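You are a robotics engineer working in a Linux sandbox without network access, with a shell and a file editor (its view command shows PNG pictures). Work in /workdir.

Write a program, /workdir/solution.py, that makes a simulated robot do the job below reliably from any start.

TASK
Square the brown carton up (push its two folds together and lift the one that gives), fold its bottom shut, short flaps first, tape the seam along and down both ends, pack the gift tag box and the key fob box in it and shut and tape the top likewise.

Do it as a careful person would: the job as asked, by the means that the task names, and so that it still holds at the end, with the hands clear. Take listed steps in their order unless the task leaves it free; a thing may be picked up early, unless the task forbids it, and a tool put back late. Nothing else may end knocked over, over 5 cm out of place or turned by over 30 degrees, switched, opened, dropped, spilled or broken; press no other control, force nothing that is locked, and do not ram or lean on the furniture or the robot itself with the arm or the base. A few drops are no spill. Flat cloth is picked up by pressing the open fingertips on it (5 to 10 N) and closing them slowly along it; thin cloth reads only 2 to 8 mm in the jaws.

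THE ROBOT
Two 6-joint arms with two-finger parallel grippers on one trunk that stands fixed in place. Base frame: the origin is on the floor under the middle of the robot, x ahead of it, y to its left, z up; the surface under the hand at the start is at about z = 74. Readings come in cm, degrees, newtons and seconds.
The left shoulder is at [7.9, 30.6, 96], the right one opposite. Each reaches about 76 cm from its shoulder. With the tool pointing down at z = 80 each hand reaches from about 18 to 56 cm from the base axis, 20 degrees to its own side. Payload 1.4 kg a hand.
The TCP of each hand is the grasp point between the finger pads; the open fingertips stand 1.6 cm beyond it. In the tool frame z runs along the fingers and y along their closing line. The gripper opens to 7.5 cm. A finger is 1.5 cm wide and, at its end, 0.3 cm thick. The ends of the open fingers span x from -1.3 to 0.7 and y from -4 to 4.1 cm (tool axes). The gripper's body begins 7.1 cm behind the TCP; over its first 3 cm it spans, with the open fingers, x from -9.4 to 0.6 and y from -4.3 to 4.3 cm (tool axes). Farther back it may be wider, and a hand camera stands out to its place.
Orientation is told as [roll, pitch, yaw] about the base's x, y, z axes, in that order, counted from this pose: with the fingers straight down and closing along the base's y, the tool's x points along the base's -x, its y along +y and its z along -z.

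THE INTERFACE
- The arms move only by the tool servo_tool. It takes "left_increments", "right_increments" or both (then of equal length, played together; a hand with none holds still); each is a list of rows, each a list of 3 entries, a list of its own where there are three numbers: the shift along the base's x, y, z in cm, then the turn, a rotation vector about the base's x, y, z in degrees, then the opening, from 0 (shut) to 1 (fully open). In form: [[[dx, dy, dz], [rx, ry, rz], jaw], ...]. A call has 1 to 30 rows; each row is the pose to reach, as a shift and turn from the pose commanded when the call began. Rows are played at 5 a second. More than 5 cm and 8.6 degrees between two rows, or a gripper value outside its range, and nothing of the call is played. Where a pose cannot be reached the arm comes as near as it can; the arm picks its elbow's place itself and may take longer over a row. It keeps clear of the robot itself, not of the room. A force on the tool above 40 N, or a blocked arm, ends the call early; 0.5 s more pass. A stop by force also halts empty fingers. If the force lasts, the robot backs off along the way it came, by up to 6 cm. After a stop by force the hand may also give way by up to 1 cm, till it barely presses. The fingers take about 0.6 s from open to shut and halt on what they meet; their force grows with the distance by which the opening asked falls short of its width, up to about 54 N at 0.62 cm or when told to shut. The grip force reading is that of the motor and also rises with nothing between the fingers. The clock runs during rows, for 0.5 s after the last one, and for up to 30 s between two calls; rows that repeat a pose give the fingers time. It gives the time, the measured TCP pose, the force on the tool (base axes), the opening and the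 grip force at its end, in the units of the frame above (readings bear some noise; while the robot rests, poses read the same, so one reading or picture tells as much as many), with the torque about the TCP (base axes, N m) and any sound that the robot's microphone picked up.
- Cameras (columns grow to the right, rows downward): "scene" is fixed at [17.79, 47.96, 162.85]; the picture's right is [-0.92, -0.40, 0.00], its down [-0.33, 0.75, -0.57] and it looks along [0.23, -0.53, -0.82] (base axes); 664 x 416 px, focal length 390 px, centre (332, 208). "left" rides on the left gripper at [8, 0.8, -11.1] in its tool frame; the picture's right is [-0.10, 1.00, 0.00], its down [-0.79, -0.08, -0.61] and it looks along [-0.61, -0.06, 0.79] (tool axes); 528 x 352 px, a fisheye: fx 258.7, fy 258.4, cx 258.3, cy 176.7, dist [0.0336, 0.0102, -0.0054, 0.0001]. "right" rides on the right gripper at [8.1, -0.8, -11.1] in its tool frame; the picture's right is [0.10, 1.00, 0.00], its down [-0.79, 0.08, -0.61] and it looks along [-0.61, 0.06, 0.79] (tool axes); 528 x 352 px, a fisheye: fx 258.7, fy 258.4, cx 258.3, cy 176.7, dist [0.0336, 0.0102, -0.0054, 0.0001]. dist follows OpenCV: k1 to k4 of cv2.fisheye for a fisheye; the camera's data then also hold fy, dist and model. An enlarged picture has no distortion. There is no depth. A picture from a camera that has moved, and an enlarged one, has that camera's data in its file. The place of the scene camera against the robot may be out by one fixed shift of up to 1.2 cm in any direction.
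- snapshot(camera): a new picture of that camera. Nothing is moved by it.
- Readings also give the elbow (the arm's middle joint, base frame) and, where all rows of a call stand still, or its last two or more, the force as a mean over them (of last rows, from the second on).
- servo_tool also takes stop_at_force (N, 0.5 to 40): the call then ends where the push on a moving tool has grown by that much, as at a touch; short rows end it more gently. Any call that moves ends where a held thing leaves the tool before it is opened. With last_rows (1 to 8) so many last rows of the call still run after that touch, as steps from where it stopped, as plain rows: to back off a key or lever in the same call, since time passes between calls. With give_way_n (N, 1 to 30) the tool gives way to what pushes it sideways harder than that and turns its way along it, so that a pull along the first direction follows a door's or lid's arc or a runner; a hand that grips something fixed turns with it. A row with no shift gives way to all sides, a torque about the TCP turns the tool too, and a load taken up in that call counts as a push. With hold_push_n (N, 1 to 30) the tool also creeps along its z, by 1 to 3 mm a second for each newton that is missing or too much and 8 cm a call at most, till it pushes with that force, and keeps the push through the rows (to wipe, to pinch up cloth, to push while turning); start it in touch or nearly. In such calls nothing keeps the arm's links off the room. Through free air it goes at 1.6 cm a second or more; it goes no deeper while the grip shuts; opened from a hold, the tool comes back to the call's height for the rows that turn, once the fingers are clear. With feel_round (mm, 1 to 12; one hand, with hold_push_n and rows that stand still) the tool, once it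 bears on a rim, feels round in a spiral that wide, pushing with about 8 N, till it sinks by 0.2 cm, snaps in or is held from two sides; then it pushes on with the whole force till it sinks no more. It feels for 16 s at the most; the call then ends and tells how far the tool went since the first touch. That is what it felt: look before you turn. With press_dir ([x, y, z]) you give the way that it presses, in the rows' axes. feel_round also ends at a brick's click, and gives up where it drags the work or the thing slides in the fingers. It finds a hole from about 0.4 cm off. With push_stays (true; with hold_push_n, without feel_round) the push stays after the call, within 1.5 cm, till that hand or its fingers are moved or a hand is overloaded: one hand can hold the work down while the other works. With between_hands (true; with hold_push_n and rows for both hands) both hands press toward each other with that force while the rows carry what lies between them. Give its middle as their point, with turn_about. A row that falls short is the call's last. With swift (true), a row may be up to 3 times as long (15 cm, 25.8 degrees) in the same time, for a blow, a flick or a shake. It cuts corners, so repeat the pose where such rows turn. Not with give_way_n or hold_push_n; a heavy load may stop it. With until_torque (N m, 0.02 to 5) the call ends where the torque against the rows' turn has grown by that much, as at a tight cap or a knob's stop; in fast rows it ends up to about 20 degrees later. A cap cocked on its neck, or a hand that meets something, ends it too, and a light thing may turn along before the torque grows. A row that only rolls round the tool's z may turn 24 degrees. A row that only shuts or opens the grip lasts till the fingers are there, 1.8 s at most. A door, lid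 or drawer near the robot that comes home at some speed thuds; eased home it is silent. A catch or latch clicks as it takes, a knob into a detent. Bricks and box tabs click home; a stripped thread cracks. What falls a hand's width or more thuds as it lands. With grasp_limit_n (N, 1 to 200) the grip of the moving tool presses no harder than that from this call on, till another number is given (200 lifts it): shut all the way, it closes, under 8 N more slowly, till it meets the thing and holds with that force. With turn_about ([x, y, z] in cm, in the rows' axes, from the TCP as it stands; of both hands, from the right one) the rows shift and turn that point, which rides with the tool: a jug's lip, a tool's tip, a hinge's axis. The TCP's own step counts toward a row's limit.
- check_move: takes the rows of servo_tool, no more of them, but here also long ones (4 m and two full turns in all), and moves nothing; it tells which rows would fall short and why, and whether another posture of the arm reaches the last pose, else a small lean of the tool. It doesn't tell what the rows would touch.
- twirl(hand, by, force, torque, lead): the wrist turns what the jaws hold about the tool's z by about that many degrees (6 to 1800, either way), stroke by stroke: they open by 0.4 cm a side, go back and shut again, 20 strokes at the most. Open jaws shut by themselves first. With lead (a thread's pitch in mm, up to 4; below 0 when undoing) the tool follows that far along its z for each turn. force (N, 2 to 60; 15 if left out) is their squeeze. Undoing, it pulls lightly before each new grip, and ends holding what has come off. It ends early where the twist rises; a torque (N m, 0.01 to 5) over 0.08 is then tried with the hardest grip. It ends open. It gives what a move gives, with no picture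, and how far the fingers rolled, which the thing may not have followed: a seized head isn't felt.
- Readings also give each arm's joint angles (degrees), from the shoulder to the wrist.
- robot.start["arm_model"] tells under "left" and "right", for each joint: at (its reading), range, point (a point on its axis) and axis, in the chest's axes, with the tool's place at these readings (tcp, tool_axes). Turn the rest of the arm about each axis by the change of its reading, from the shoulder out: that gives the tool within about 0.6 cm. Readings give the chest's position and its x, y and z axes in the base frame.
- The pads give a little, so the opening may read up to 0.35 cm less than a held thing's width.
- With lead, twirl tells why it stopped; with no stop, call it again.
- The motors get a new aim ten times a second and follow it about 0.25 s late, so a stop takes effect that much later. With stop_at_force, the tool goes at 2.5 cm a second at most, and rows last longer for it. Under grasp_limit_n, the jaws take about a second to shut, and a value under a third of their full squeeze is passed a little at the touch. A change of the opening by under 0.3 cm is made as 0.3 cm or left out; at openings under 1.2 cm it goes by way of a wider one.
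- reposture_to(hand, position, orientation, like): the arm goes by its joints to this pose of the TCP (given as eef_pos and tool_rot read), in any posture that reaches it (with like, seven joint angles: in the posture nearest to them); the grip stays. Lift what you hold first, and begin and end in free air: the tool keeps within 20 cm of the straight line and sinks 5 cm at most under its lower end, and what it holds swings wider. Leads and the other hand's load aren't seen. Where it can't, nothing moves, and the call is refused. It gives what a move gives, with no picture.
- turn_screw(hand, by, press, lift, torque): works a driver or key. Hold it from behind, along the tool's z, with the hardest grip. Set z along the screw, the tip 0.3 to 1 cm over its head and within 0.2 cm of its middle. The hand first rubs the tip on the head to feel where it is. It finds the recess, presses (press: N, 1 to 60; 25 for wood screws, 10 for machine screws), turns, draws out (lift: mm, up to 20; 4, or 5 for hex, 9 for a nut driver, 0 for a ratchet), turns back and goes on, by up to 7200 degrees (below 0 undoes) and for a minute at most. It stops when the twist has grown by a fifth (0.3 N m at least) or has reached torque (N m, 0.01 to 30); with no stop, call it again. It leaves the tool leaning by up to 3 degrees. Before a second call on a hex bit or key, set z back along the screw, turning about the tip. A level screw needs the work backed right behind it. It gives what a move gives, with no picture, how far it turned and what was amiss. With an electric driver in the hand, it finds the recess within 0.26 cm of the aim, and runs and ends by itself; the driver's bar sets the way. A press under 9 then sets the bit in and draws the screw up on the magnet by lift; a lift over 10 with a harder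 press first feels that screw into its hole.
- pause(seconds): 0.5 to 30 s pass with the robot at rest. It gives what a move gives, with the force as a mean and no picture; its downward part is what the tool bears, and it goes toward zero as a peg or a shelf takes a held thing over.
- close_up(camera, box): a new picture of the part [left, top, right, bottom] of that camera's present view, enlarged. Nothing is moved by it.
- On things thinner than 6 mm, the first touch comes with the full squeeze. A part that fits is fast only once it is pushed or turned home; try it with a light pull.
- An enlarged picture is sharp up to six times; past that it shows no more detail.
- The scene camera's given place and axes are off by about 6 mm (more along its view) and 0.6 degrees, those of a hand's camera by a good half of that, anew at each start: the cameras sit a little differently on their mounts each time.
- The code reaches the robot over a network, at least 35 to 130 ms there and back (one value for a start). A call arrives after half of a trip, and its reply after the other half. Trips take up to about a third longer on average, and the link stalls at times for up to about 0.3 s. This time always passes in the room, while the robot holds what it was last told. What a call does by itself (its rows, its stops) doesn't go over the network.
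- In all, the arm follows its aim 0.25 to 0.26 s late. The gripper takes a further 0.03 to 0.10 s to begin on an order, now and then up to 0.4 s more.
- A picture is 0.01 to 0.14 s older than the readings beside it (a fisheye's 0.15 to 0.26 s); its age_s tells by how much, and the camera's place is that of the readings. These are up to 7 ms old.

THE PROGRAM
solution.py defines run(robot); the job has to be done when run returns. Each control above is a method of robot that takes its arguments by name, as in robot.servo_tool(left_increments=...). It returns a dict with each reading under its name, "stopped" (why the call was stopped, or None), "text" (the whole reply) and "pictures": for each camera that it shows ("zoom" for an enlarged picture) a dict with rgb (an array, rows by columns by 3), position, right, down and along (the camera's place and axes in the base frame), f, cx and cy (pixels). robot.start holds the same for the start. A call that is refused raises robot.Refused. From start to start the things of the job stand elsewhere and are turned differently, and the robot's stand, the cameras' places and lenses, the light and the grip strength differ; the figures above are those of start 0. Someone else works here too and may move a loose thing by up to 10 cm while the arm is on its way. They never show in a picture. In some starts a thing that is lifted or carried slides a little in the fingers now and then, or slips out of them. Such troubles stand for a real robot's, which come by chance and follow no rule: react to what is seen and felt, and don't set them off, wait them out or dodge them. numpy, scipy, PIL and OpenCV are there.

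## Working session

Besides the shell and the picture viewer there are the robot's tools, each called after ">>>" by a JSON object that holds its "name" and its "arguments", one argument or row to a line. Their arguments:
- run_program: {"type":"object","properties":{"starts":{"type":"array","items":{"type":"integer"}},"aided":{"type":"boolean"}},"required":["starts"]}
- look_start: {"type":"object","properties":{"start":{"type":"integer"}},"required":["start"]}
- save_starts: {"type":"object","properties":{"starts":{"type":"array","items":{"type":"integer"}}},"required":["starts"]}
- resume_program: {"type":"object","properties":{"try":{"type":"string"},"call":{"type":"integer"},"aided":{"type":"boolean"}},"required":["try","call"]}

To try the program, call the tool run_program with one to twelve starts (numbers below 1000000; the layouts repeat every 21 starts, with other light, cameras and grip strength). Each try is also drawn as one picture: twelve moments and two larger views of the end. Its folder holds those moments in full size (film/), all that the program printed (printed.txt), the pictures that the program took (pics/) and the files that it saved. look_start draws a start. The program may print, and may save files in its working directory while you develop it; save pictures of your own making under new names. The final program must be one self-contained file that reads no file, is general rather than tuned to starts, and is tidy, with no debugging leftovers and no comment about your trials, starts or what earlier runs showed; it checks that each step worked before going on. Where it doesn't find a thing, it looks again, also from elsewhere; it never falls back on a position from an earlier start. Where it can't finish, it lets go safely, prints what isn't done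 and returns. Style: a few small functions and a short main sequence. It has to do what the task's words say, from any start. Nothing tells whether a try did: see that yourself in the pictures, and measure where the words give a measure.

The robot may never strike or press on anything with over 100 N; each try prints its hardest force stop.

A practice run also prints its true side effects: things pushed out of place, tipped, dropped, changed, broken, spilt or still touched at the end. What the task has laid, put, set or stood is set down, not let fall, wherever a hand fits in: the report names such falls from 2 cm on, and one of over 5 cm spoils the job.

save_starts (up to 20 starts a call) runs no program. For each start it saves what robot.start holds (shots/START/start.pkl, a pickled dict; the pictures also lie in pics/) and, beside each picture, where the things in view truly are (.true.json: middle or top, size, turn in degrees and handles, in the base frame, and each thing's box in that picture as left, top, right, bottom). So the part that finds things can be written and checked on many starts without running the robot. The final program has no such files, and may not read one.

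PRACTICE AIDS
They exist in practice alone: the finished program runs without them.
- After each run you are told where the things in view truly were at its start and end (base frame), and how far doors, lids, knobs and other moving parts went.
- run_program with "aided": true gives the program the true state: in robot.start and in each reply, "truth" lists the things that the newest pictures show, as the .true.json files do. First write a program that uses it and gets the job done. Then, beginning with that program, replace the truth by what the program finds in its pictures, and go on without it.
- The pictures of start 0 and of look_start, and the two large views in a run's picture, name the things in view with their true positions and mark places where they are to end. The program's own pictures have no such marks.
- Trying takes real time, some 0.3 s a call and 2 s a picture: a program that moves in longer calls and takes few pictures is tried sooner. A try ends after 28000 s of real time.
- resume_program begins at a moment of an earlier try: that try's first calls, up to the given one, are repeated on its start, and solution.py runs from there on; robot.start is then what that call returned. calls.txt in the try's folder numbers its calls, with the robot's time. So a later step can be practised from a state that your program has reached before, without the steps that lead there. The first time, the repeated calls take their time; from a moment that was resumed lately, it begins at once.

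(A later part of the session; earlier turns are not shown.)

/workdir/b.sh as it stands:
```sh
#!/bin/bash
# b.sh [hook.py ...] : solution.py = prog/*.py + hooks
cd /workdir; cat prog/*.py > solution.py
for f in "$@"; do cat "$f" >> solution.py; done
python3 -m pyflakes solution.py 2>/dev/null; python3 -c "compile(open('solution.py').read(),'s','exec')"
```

```bash
cd /workdir && sed -n 8,428p prog/e_carton.py
```

```text
def lay_out(rig, distance, angle):
    """Lays the flat carton in the middle, as nearly as that."""
    carton = rig.carton
    for _ in tries("lay the carton in the middle", lambda: near(carton.pose, SQUARING, distance, angle), 5):
        with careful(rig):
            if length(carton.pose[:2] - SQUARING[:2]) > 5:
                rig.left.travel(rig.left.home)
                slide(rig, carton, vec(*SQUARING[:2], carton.pose[2]), {rig.right: 0})
            else:
                slide(rig, carton, SQUARING, {rig.left: -13, rig.right: 13})
        find(carton, rig.arms)


def leaning(arm, C, tip, lean=35, push=NONE):
    """Shut fingers that lean outward, with their flat side toward a fold."""
    return fingertip(tip, rot(C.V, -arm.side * lean) @ aim(C.azimuth + 90, 0), 0, push)


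def meet_folds(rig, C, height):
    """Sets the left tip on the table at the left fold, and the right one that much higher at the right fold."""
    def beside(arm, gap, z, push=0):
        return leaning(arm, C, C(-arm.side * (HALF_LENGTH + HALF_WIDTH + gap), 0, level[arm] + z), push=-Z * push)
    level = dict.fromkeys(rig.arms, 0.0)
    rig.travel({arm: beside(arm, 1.7, 9) for arm in rig.arms})
    confirm(rig.carton, rig.arms)
    rig.both(beside, (1.7, 1.5), step=2)
    rig.both(beside, (1.7, 0), (1.7, 0, 5), step=.5)
    wanted = {rig.left: rig.left.tip()[2] + .1, rig.right: rig.right.tip()[2] + height}
    level = {arm: z - TABLE for arm, z in wanted.items()}
    rig.both(beside, (1.7, .4), (1.7, 0), step=.5)
    for gap in np.linspace(1.5, -.6, 12):
        rig.both(beside, (gap, 0))
        level = {arm: level[arm] + .7 * (z - arm.tip()[2]) for arm, z in wanted.items()}


def push_folds(rig, height):
    """Pushes the folds together, lifts the right one and leads it past the upright, as the card springs back."""
    def arc(arm, angle, force, left_lean=35, right_lean=35, radius=15):
        tip = hinge + (C.U * cos(angle) + Z * sin(angle)) * radius
        push = unit(tip - foot) * force
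        return leaning(arm, C, *((foot, left_lean, push - 2 * Z) if arm is rig.left else (tip, right_lean, -push)))
    C = Frame(rig.carton.pose)
    meet_folds(rig, C, height)
    foot, hinge, pace = rig.left.tip(), rig.right.tip() - C.U * 15, {"step": .7, "turn": 4}
    rig.both(arc, (0, 6), (5, 15), **pace)
    rig.both(arc, (5, 22), **pace)
    rig.both(arc, (8, 18), (12, 8, 35, 31), (18, 6, 35, 27), (30, 5, 35, 20), **pace)
    if abs(length(rig.right.tip() - rig.left.tip() + foot - hinge) - 15) > .6:
        rig.both(arc, (15, 4), (0, 2), **pace)
        raise Failed("the fold doesn't give")
    rig.both(arc, (45, 4, 35, 15), (60, 3, 35, 10), (75, 3, 40, 10), (90, 3, 45, 10),
             *((angle, 0, 58, angle / 3 - 20, 14.3) for angle in (90, 100, 110, 120, 130, 138)), **pace)
    rig.call("pause", seconds=12)
    rig.both(arc, *((angle, 0, 58, max(10, angle / 3 - 20), 14.3) for angle in range(130, 50, -10)), step=1.2)
    rig.move({rig.left: [leaning(rig.left, C, foot - C.U * 3 + Z * z, 58) for z in (1, 6)],
              rig.right: [arc(rig.right, angle, 0, 58, 10, 16.5) for angle in (55, 50)]}, step=1.5)
    rig.carton.pose, rig.carton.form = vec(*C(-5.7, 0, 0)[:2], C.azimuth), TUBES[0]


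def square_up(rig):
    """Opens the flat carton into a tube; each attempt meets the right fold at another height."""
    carton = rig.carton
    for attempt in tries("square the carton up", lambda: carton.form.shear > 45):
        check(carton.form == FLAT, "the carton is only half open")
        lay_out(rig, 1.5, 3.5)
        with careful(rig):
            push_folds(rig, (.75, .8, .68, .78)[attempt])
        find(carton, rig.arms, [*TUBES, FLAT])


Quarter = namedtuple("Quarter", "across beyond half below ahead way jaw stagger start end")
# The line between the hands: its angle to the carton and how far beyond the middle it lies, so that gravity helps;
# half the carton's width along it; how far below and ahead of it the edge is that must clear the table; the way
# round; the opening; how much higher the left hand is, which shears an open tube till all fingertips bear on it;
# and where the line is before and after.
QUARTERS = {
    "lying": Quarter(0, 0, HALF_LENGTH, HALF_WIDTH + CARD, HALF_HEIGHT + FLAP, 1, .85, 1.4, vec(40, -2.5, 86), MIDDLE),
    "standing": Quarter(90, 3.8, HALF_WIDTH, 12, HALF_LENGTH + 4.15, -1, .2, 0, vec(49, -2, 90), vec(44, -2, 90)),
    "on end": Quarter(90, 3.8, HALF_WIDTH, HALF_LENGTH + CARD, HALF_HEIGHT + 4.1, -1, .2, 0, vec(47.2, -2, 90),
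                      vec(44.5, -2, 90))}


def shifted(pose, u, v):
    return vec(*Frame(pose)(u, v, 0)[:2], pose[2])


def squeeze_line(carton, quarter):
    return shifted((*carton.pose[:2], wrap(carton.pose[2] + quarter.across, 90, 180)), 0, -quarter.beyond)


def clamping(arm, quarter, F, turned, pitch, tilt, gap, force):
    """The two fingertips of a hand on a wall of the carton, when it has turned that far, or a gap off it."""
    tip = F(arm.side * (quarter.half + CARD + gap), 0, 0) + rot(F.U, turned) @ Z * quarter.stagger * (arm.side > 0)
    R = rot(F.U, pitch) @ aim(F.azimuth + 90 + 90 * arm.side, tilt)
    return Goal(tip - R @ vec(-.6, 0, 1.6), R, quarter.jaw, [(tip, F.U * arm.side * force)])


def centre(rig, quarter, end):
    """Takes the carton between both hands, as level as they can be, and slides it till the line has that pose."""
    def way(arm, tilt, pitch):
        squeezed = [(pose, 0, 6.5) for pose in between(start, end)]
        return [clamping(arm, quarter, Frame(pose, quarter.below + .5), 0, pitch, tilt, gap, force)
                for pose, gap, force in [(start, 4, 0), (start, 1, 0), *squeezed, (end, 0, 0), (end, 4, 0)]]

    def best_way(arm):
        options = (way(arm, *hold) for hold in product((77, 68, 55, 40), pitches))
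        return max(options, key=lambda goals: min(2, arm.slack(goals), 2 * arm.room(goals, quarter.jaw, carton).min()))
    carton, start = rig.carton, squeeze_line(rig.carton, quarter)
    pitches = (-45, -30) if quarter.stagger else (10, -13, -35)
    ways = {arm: best_way(arm) for arm in rig.arms}
    rig.travel({arm: way[0] for arm, way in ways.items()})
    confirm(carton, rig.arms)
    rig.move(ways, step=.8)
    carton.pose = vec(*shifted(end, 0, quarter.beyond)[:2], carton.pose[2] + end[2] - start[2])


def tumbling(arm, quarter):
    """The way of one hand as the two squeeze the carton and give it a quarter turn about the line between them."""
    def clamp(twist, share, lift, gap, force):
        height = quarter.below * cos(90 * share) + quarter.ahead * sin(90 * share) + lift
        F, pitch = Frame(start + (end - start) * share, height), twist + quarter.way * (share - .5) * (86 - 5 * gap)
        return clamping(arm, quarter, F, quarter.way * 90 * share, pitch, 76.5 - 3 * gap, gap, force)
    start, end = squeeze_line(arm.rig.carton, quarter), quarter.end
    stages = [(0, 0, 4, 0), (0, 0, 1.5, 0), (0, 0, 0, 7.5), *((share, 1.3, 0, 6) for share in np.linspace(0, 1, 7)),
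              (1, -.1, 0, 6), (1, 0, 0, 0), (1, 0, 1, 0), (1, 0, 4, 0)]
    return max(([clamp(twist, *stage) for stage in stages] for twist in range(-39, 4, 3)), key=arm.slack)


def tumble(rig, ways):
    rig.travel({arm: way[0] for arm, way in ways.items()})
    confirm(rig.carton, rig.arms)
    for first, last, step in ((1, 3, .7), (3, 10, .8), (10, 13, .5), (13, 14, 1.5)):
        rig.move({arm: way[first:last] for arm, way in ways.items()}, step=step, turn=4)


def turn_to(rig, form, azimuth):
    """Gives the carton the quarter turn that leads to a form; centring it again makes up for the last miss."""
    carton, before = rig.carton, rig.carton.form
    quarter, most = QUARTERS[before.stance], vec(1, 1, 4)
    aimed = squeeze_line(carton, quarter)
    for _ in tries("turn the carton", lambda: carton.form.stance == form.stance, 6):
        with careful(rig):
            line, ways = squeeze_line(carton, quarter), {arm: tumbling(arm, quarter) for arm in rig.arms}
            if near(line, quarter.start, 3, 8) and all(arm.slack(way) > 1 for arm, way in ways.items()):
                tumble(rig, ways)
                carton.pose, carton.form = vec(*quarter.end[:2], azimuth), form
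            else:
                aimed = quarter.start + np.clip(aimed - line, -most, most)
                centre(rig, quarter, aimed)
        find(carton, rig.arms, [before, form])


# ---------------------------------------------------------------- folding the flaps

Pinch = namedtuple("Pinch", "side tilt deep")
FAR_END, NEAR_END = Pinch(-1, 74, 2.2), Pinch(1, 77, 1.9)


def seam(carton, pose=None):
    """The frame of the seam: U runs along it, at the height of the long flaps' hinges."""
    return Frame(carton.pose if pose is None else pose, carton.form.solids[0].centre[2] + HALF_HEIGHT)


def fold_of(carton, pinch):
    return carton.form.near if pinch.side > 0 else carton.form.far


def pinching(C, pinch, fold, out=0.0, lift=0.0, jaw=None):
    """The left hand on a long flap, reaching in from its end, or that far out beyond its edge."""
    Q = rot(C.U, pinch.side * fold)
    R = Q @ aim(C.azimuth + 180, pinch.tilt)
    on_flap = vec(HALF_LENGTH - .3 - pinch.deep, pinch.side * CARD / 2, 5 + out)
    return Goal(C(0, pinch.side * HALF_WIDTH, lift) + Q @ C.axes @ on_flap - R @ Z * 1.6, R, jaw)


def take_flap(rig, pinch, loose=True):
    """Pinches a long flap; the carton is loose unless the right hand rests in it."""
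    left, carton, fold = rig.left, rig.carton, fold_of(rig.carton, pinch)
    left.travel(pinching(seam(carton), pinch, fold, out=5, jaw=.5))
    if loose:
        confirm(carton, rig.arms)
    left.move(*(pinching(seam(carton), pinch, fold, out) for out in (4.5, 0)))
    left.grip(0)
    check(.12 < left.gap() < .6, "the flap isn't in the fingers")


def leave_flap(rig, pinch):
    rig.left.grip(.45)
    rig.left.move(pinching(seam(rig.carton), pinch, fold_of(rig.carton, pinch), out=4.5), step=1.5)


def dragging(carton, pinch, goal):
    stages = [(pose, .4) for pose in between(carton.pose, goal)] + [(goal, 0)]
    return [pinching(seam(carton, pose), pinch, fold_of(carton, pinch), lift=lift) for pose, lift in stages]


def drag_by_flap(rig, pinch, goal):
    rig.left.move(*dragging(rig.carton, pinch, goal), step=1.2, turn=5)
    rig.carton.pose = goal.copy()


def place_carton(rig, goal, distance=1.5, angle=4):
    """Slides the open carton to a pose by one of its long flaps."""
    def ease(pinch):
        goals = [pinching(seam(carton), pinch, fold_of(carton, pinch), out=5), *dragging(carton, pinch, goal)]
        return min(rig.left.slack(goals) / 8, rig.left.room(goals, 0, carton).min() / 2, 1)
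    carton = rig.carton
    for _ in tries("put the carton in its place", lambda: near(carton.pose, goal, distance, angle)):
        with careful(rig):
            rig.right.travel(rig.right.home)
            middles = [Pinch(side, tilt, 8) for tilt in (45, 55) for side in (-1, 1)]
            pinch = max([*(middles if carton.form.far < 12 else ()), NEAR_END, FAR_END], key=ease)
            take_flap(rig, pinch)
            drag_by_flap(rig, pinch, goal)
            leave_flap(rig, pinch)
        find(carton, rig.arms)


def on_short_flap(arm, C, fold, radius, tilt, load=1.0, v=0.0):
    """A fingertip on the short flap of the arm's side, pushing as hard as the crease resists."""
    force = load * ((.14 * fold + 2.7) / radius + (fold > 85)) * (fold > 0)
    out, face = Z * cos(fold) - C.U * arm.side * sin(fold), Z * sin(fold) + C.U * arm.side * cos(fold)
    tip = C(arm.side * HALF_LENGTH, v, -CARD) + out * radius + face * CARD
    return fingertip(tip, aim(C.azimuth - 90 - arm.side * (93 - tilt / 4), tilt), 0, -face * force)


def shows_gap(view, carton):
    """Whether the dark gap between the short flaps is in sight; a flap that stands up would hide it."""
    C = seam(carton)
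    lines = np.array([np.linspace(C(u, -4, -CARD), C(u, 4, -CARD), 9) for u in (1.2, 7)])
    gap, flap = np.median(sample(view.rgb.min(2), view.project(lines)), axis=1)
    return gap < .6 * flap


def fold_short_flaps(rig, packed):
    """Bends the short flaps far in, so that they stay flat; over the boxes the right one is only held down."""
    def stages(arm, *steps):
        return [on_short_flap(arm, C, *step, v=2.5 * packed) for step in steps]
    carton, C, held = rig.carton, seam(rig.carton), (95, 5, 32)
    rig.travel({arm: stages(arm, (-35, 9, 55))[0] for arm in rig.arms})
    confirm(carton, rig.arms)
    flat = [(-20, 6.5, 55), (0, 6, 55), (20, 6, 55), (40, 6, 50), (60, 5.5, 45), (90, 5.5, 36)]
    beyond = [(110, 5.5, 30), (135, 5.5, 22), (150, 6, 15), (167, 6.3, 12)]
    back = [(150, 6, 15, .8), (135, 5.5, 22, .6), (110, 5.5, 30, .3), (95, 5, 36, .3)]
    rig.move({rig.left: stages(rig.left, *flat, *beyond),
              rig.right: stages(rig.right, *flat, *([held] * 4 if packed else beyond))})
    rig.call("pause", seconds=1)
    rig.move({rig.left: stages(rig.left, *back), rig.right: stages(rig.right, *([held] * 4 if packed else back))})
    rig.left.move(*stages(rig.left, (85, 5.5, 36, 0), (40, 7, 38, 0), (-10, 11, 45, 0)), step=1.5)
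    check(any(shows_gap(view, carton) for view in islice(survey(rig.left, carton), 2)), "a short flap has sprung up")
    carton.form = carton.form._replace(short=98)


def crease(rig, pinch, folds):
    """Rolls the pinched flap about its hinge."""
    rig.left.move(*(pinching(seam(rig.carton), pinch, fold) for fold in folds))
    rig.carton.form = rig.carton.form._replace(**{"near" if pinch.side > 0 else "far": folds[-1]})


def set_crease(rig, pinch):
    """Bends the pinched flap flat, so that it stays leaning in, and tells whether it went all the way."""
    crease(rig, pinch, (45, 60, 72, 85))
    flat = length(rig.left.pose()[0] - pinching(seam(rig.carton), pinch, 85).p) < 2.5
    rig.call("pause", seconds=5)
    crease(rig, pinch, (70, 55, 43))
    return flat


def fold_far_flap(rig, packed):
    """Folds the short flaps in and creases the far flap, which then keeps them down."""
    carton, creased = rig.carton, False
    for _ in tries("fold the short flaps and the far one", lambda: creased and carton.form.far > 25):
        place_carton(rig, MIDDLE, 2, 4)
        with careful(rig):
            caught = carton.form.far > 25
            if not caught:
                fold_short_flaps(rig, packed)
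            take_flap(rig, FAR_END, loose=caught)
            crease(rig, FAR_END, (15, 32))
            back_off(rig.right, 9)
            rig.right.travel(rig.right.home)
            drag_by_flap(rig, FAR_END, CREASING)
            creased = set_crease(rig, FAR_END)
            leave_flap(rig, FAR_END)
        find(carton, rig.arms, [carton.form._replace(far=fold) for fold in (40, 5)])


def fold_near_flap(rig):
    """Creases the near flap, holding it so near its end that the fingers pass the far one."""
    carton, creased = rig.carton, False
    for attempt in tries("crease the near flap", lambda: creased and carton.form.near > 25):
        pinch = NEAR_END._replace(deep=NEAR_END.deep + (0, -.5, .5, -.8)[attempt])
        with careful(rig):
            rig.right.travel(rig.right.home)
            take_flap(rig, pinch)
            drag_by_flap(rig, pinch, CREASING)
            crease(rig, pinch, (15, 30))
            creased = set_crease(rig, pinch)
            if creased:
                drag_by_flap(rig, pinch, TAPING)
            leave_flap(rig, pinch)
        find(carton, rig.arms, [carton.form._replace(near=fold) for fold in (40, 5)])


# ---------------------------------------------------------------- taping and packing

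WALL, TOP = HALF_LENGTH + 1.45, 1.5  # where the roller's axis is as it runs on an end wall and on the top


def rolling(gun, grasp, C, u, z, slope, push=NONE):
    """The right hand with the gun's roller at a place of the seam, and its handle at a slope toward U."""
    frame = Frame(NONE)
    frame.axes = np.column_stack([-C.U * cos(slope) - Z * sin(slope), Z * cos(slope) - C.U * sin(slope), C.V])
    frame.origin = C(u, 0, z) - frame.axes @ ROLLER
    return holding(gun, grasp, frame, (C(u, 0, z), -push))


def taping_grasp(rig):
    """The grasp on the gun's handle that leaves the arm most play at both ends of the carton."""
    def play(grasp):
        ends = (-WALL - 2.5, -4.6, 87), (-WALL, TOP, 87), (WALL, -5.8, 44, -C.U * 6), (WALL + 2.5, -5.5, 44)
        return rig.right.slack([rolling(rig.gun, grasp, C, *end) for end in ends])
    C = seam(rig.carton)
    return max(((vec(3, 0, 2.4), aim(0, tilt, 180)) for tilt in range(0, 19, 3)), key=play)


def astride(C, u, z, gap, push=NONE):
    """The left hand with one fingertip on each long flap."""
    return fingertip(C(u, 0, z), aim(C.azimuth + 180, np.interp(z, (1, 9), (24, 36))), gap / OPENING, push)


def backing(C, z, press=0):
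    """A left fingertip on the far part of the top, beside the seam."""
    return fingertip(C(-2.5, -4.8, z), aim(-60, 32), 0, -Z * press)


def shut_flaps(rig):
    """Presses both long flaps down with the left hand, which stays on them."""
    carton, C = rig.carton, seam(rig.carton)
    rig.right.travel(rig.right.home)
    rig.left.travel(astride(C, 3.5, 10, 7.5))
    confirm(carton, rig.arms)
    stages = (5, 7.5, 0), (3, 7.5, 5), (2, 6.5, 10), (1, 5, 15), (.4, 3, 20)
    rig.left.move(*(astride(seam(carton), 3, z, gap, -Z * force) for z, gap, force in stages), step=.7)
    check(abs(C.of(rig.left.tip())[2]) < 1.2, "the long flaps don't go down")
    find(carton, [rig.right], [carton.form._replace(far=90, near=90)], spans=(4, 4, 14))


def fetch_gun(rig):
    """Brings the gun to the carton's far end, and tells how well it still looks as it did when it was gripped."""
    right, gun, grasp = rig.right, rig.gun, taping_grasp(rig)
    take(right, gun, grasp)
    before = right.look().evidence[gun.colour] > 0
    right.move(holding(gun, grasp, Frame(gun.pose, 5)))
    right.travel(rolling(gun, grasp, seam(rig.carton), -WALL - 2.5, -4.4, 87))
    after = (right.look().evidence[gun.colour] > 0) & (cv2.dilate(np.uint8(before), np.ones((31, 31))) > 0)
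    return (before & after).sum() / max((before | after).sum(), 1)


def roll(rig, *stages, step=.5):
    """Leads the gun's roller through stages and tells what was heard: tape rips off the roll and snaps when cut."""
    rig.heard = []
    rig.right.move(*(rolling(rig.gun, rig.right.grasp, seam(rig.carton), *stage) for stage in stages), step=step)
    return rig.heard


def roller(rig):
    return seam(rig.carton).of(held_frame(rig.right)(*ROLLER))


def run_tape(rig):
    """Rolls the tape up the far end, along the seam and down the near end, while the left hand holds the carton."""
    C, left = seam(rig.carton), rig.left
    inward, down, outward = C.U * 6, -Z * 6.5, -C.U * 7
    farther = roll(rig, (-WALL - .4, -4.4, 87), (-WALL, -4.4, 87, inward), (-WALL, -4.2, 87, inward))
    wall = np.clip(roller(rig)[0], -WALL - .5, -WALL + 1.2)
    farther += roll(rig, (wall, -1.2, 87, inward), (wall, -.7, 87, inward / 3), (wall, .5, 87, inward / 4))
    check("rip" in farther, "the tape doesn't take")
    top = roll(rig, (wall, 1.5, 87), (wall + .8, 2, 87), (wall + 2.1, 1.8, 87), (wall + 2.2, TOP, 87, down))
    check(roller(rig)[2] > .1, "the roller hasn't come over the far edge")
    top += roll(rig, (-7.5, TOP, 87, down))
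    left.move(astride(C, 3.5, -.2, 3, -Z * 8), astride(C, 3.5, -.2, 3), astride(C, 4.5, 1.5, 3), astride(C, 14, 4, 3))
    left.travel(fingertip(C(12, -22, 10), aim(-60, 35)))
    top += roll(rig, (-3, TOP, 76, down), (4, TOP, 50, down), (10.2, TOP, 44, down))
    left.travel(backing(C, 3))
    left.move(*(backing(C, .3, press) for press in (0, 20)), step=.8)
    top += roll(rig, (10.3, TOP, 44), (11.8, 1.7, 44), (WALL + .6, .8, 44), (WALL + .8, -.4, 44), (WALL + .5, -1.9, 44))
    nearer = roll(rig, (WALL, -1.9, 44, outward)) + roll(rig, (WALL, -4.6, 44, outward))
    whole = "snap" not in farther + top + nearer
    nearer += roll(rig, (WALL, -4.6 - np.clip(roller(rig)[2] + 4.6, 0, 1.6), 44, outward))
    roll(rig, (WALL, -4.8, 44), (WALL + 2.5, -5, 44), step=.8)
    left.move(*(backing(C, z) for z in (.3, 3)))
    left.travel(left.home)
    roll(rig, (WALL + 5, -4, 60), (WALL + 8, -1, 75), (WALL + 8, 4, 75), step=1.2)
    return whole and all(part.count("rip") >= least for part, least in ((farther, 2), (top, 9), (nearer, 2)))


def shows_tape(view, carton):
    """Whether the seam is more strongly coloured than the card on both sides of it."""
    C, saturation = seam(carton), cv2.cvtColor(view.rgb, cv2.COLOR_RGB2HSV)[..., 1]
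    lines = np.array([np.linspace(C(-9, v, CARD), C(9, v, CARD), 10) for v in (0, -5, 5)])
    middle, *sides = np.median(sample(saturation, view.project(lines)), axis=1)
    return middle > 1.35 * max(sides)


def turn_over(rig):
    """Lets the overturned gun hang from a light grip while the hand swings over its handle to its other side."""
    def hanging(tilt):
        frame = Frame((40, -38, .7 * tilt - 170), 27)
        frame.axes = frame.axes @ rot(X, 8) @ rot(Y, 90)
        return holding(gun, (place, aim(0, tilt)), frame)
    right, gun, place = rig.right, rig.gun, vec(-1, 0, 2.2)
    take(right, gun, (place, aim(0, 45)))
    right.move(holding(gun, right.grasp, Frame(gun.pose, 5)))
    right.travel(hanging(45))
    right.grip(0, 7)
    right.move(*(hanging(tilt) for tilt in range(45, 156, 10)))
    right.grip(0)
    gun.form, right.grasp = UPRIGHT, (vec(-1.5, 0, 2.9), aim(0, 35, 180))
```

```bash
cd /workdir && diff tmp/prog_137/a_model.py prog/a_model.py; diff tmp/prog_137/e_carton.py prog/e_carton.py; awk 'length>120' prog/*
```

```text
264c264
<     """A small box, with its length at its azimuth. Grasps are tool poses in its own frame."""
---
>     """A small box. It lies with its length at its azimuth; after a fall it may also stand on end or lie on its side."""
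268,272c268,286
<         self.width, self.height, self.balance = size[1], size[2], Z * size[2] / 2
<         choices = product((1.5, size[2] / 2), (30, 15, 45, 0, 60, -15, -30, -45), (0, 180))
<         self.grasps = [(self.balance + Z * high - rot(Z, way) @ X * sin(tilt) * 2, aim(way, tilt))
<                        for high, tilt, way in choices]
<         super().__init__(name, colour, Shape([Solid(self.balance, np.eye(3), vec(*size) / 2 - .1)]), pose)
---
>         sizes = [vec(*size)[order] for order in ([0, 1, 2], [2, 1, 0], [0, 2, 1]) if size[order[1]] < OPENING - 1]
>         self.forms = [Shape([Solid(Z * size[2] / 2, np.eye(3), size / 2 - .1)]) for size in sizes]
>         self.level, self.on_end = self.forms[:2]
>         super().__init__(name, colour, self.level, pose)
> 
>     @property
>     def width(self):
>         return 2 * (self.form.solids[0].half[1] + .1)
> 
>     @property
>     def balance(self):
>         return self.form.solids[0].centre
> 
>     @property
>     def grasps(self):
>         """Tool poses in the box's own frame."""
>         choices = product((1.5, self.balance[2]), (30, 15, 45, 0, 60, -15, -30, -45), (0, 180))
>         return [(self.balance + Z * high - rot(Z, way) @ X * sin(tilt) * 2, aim(way, tilt))
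>                 for high, tilt, way in choices]
466c466
< def lower_in(rig, box, grasp, v, way, sweep):
---
> def lower_in(rig, box, v, way, sweep):
473c473
<     left, C = rig.left, Frame(rig.carton.pose)
---
>     left, grasp, C = rig.left, rig.left.grasp, Frame(rig.carton.pose)
494c494
< def stage(rig, box):
---
> def stage(rig, box, forms):
496c496
<     find(box, [rig.left])
---
>     find(box, [rig.left], forms)
501c501
<         find(box, [rig.left])
---
>         find(box, [rig.left], forms)
506a507,516
> def lay_level(arm, box):
>     """Takes a box that stands on end by its top, swings its foot back and sets it down, which turns it level."""
>     off_centre = box.balance[2] - 2.5
>     take(arm, box, (box.balance + Z * off_centre, aim(0, 58)))
>     box.form = box.level
>     arm.grasp = box.balance + X * off_centre, aim(0, 4)
>     arm.move(holding(box, arm.grasp, Frame(box.pose, 9)))
>     put_down(arm, box.pose)
> 
> 
509,511c519,520
<     grasp = Z * (box.height + .1) - X * off_centre, aim(0, tilt)
<     for _ in tries(f"pack the {box.name}", lambda: box not in rig.things):
<         stage(rig, box)
---
>     for attempt in tries(f"pack the {box.name}", lambda: box not in rig.things, 7):
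>         stage(rig, box, box.forms if attempt else [box.level])
513,514c522,526
<             take(rig.left, box, grasp)
<             lower_in(rig, box, grasp, v, way, sweep)
---
>             if box.form is box.on_end:
>                 lay_level(rig.left, box)
>                 continue
>             take(rig.left, box, (2 * box.balance + vec(-off_centre, 0, .1), aim(0, tilt)))
>             lower_in(rig, box, v, way, sweep)
```

```bash
cd /workdir && ./b.sh && cp solution.py tmp/solution_141.py && rm -rf tmp/prog_141 && cp -r prog tmp/prog_141 && wc -l solution.py && grep -c "hook\|truth\|pickle\|open(" solution.py
```

```text
1573 solution.py
0
```

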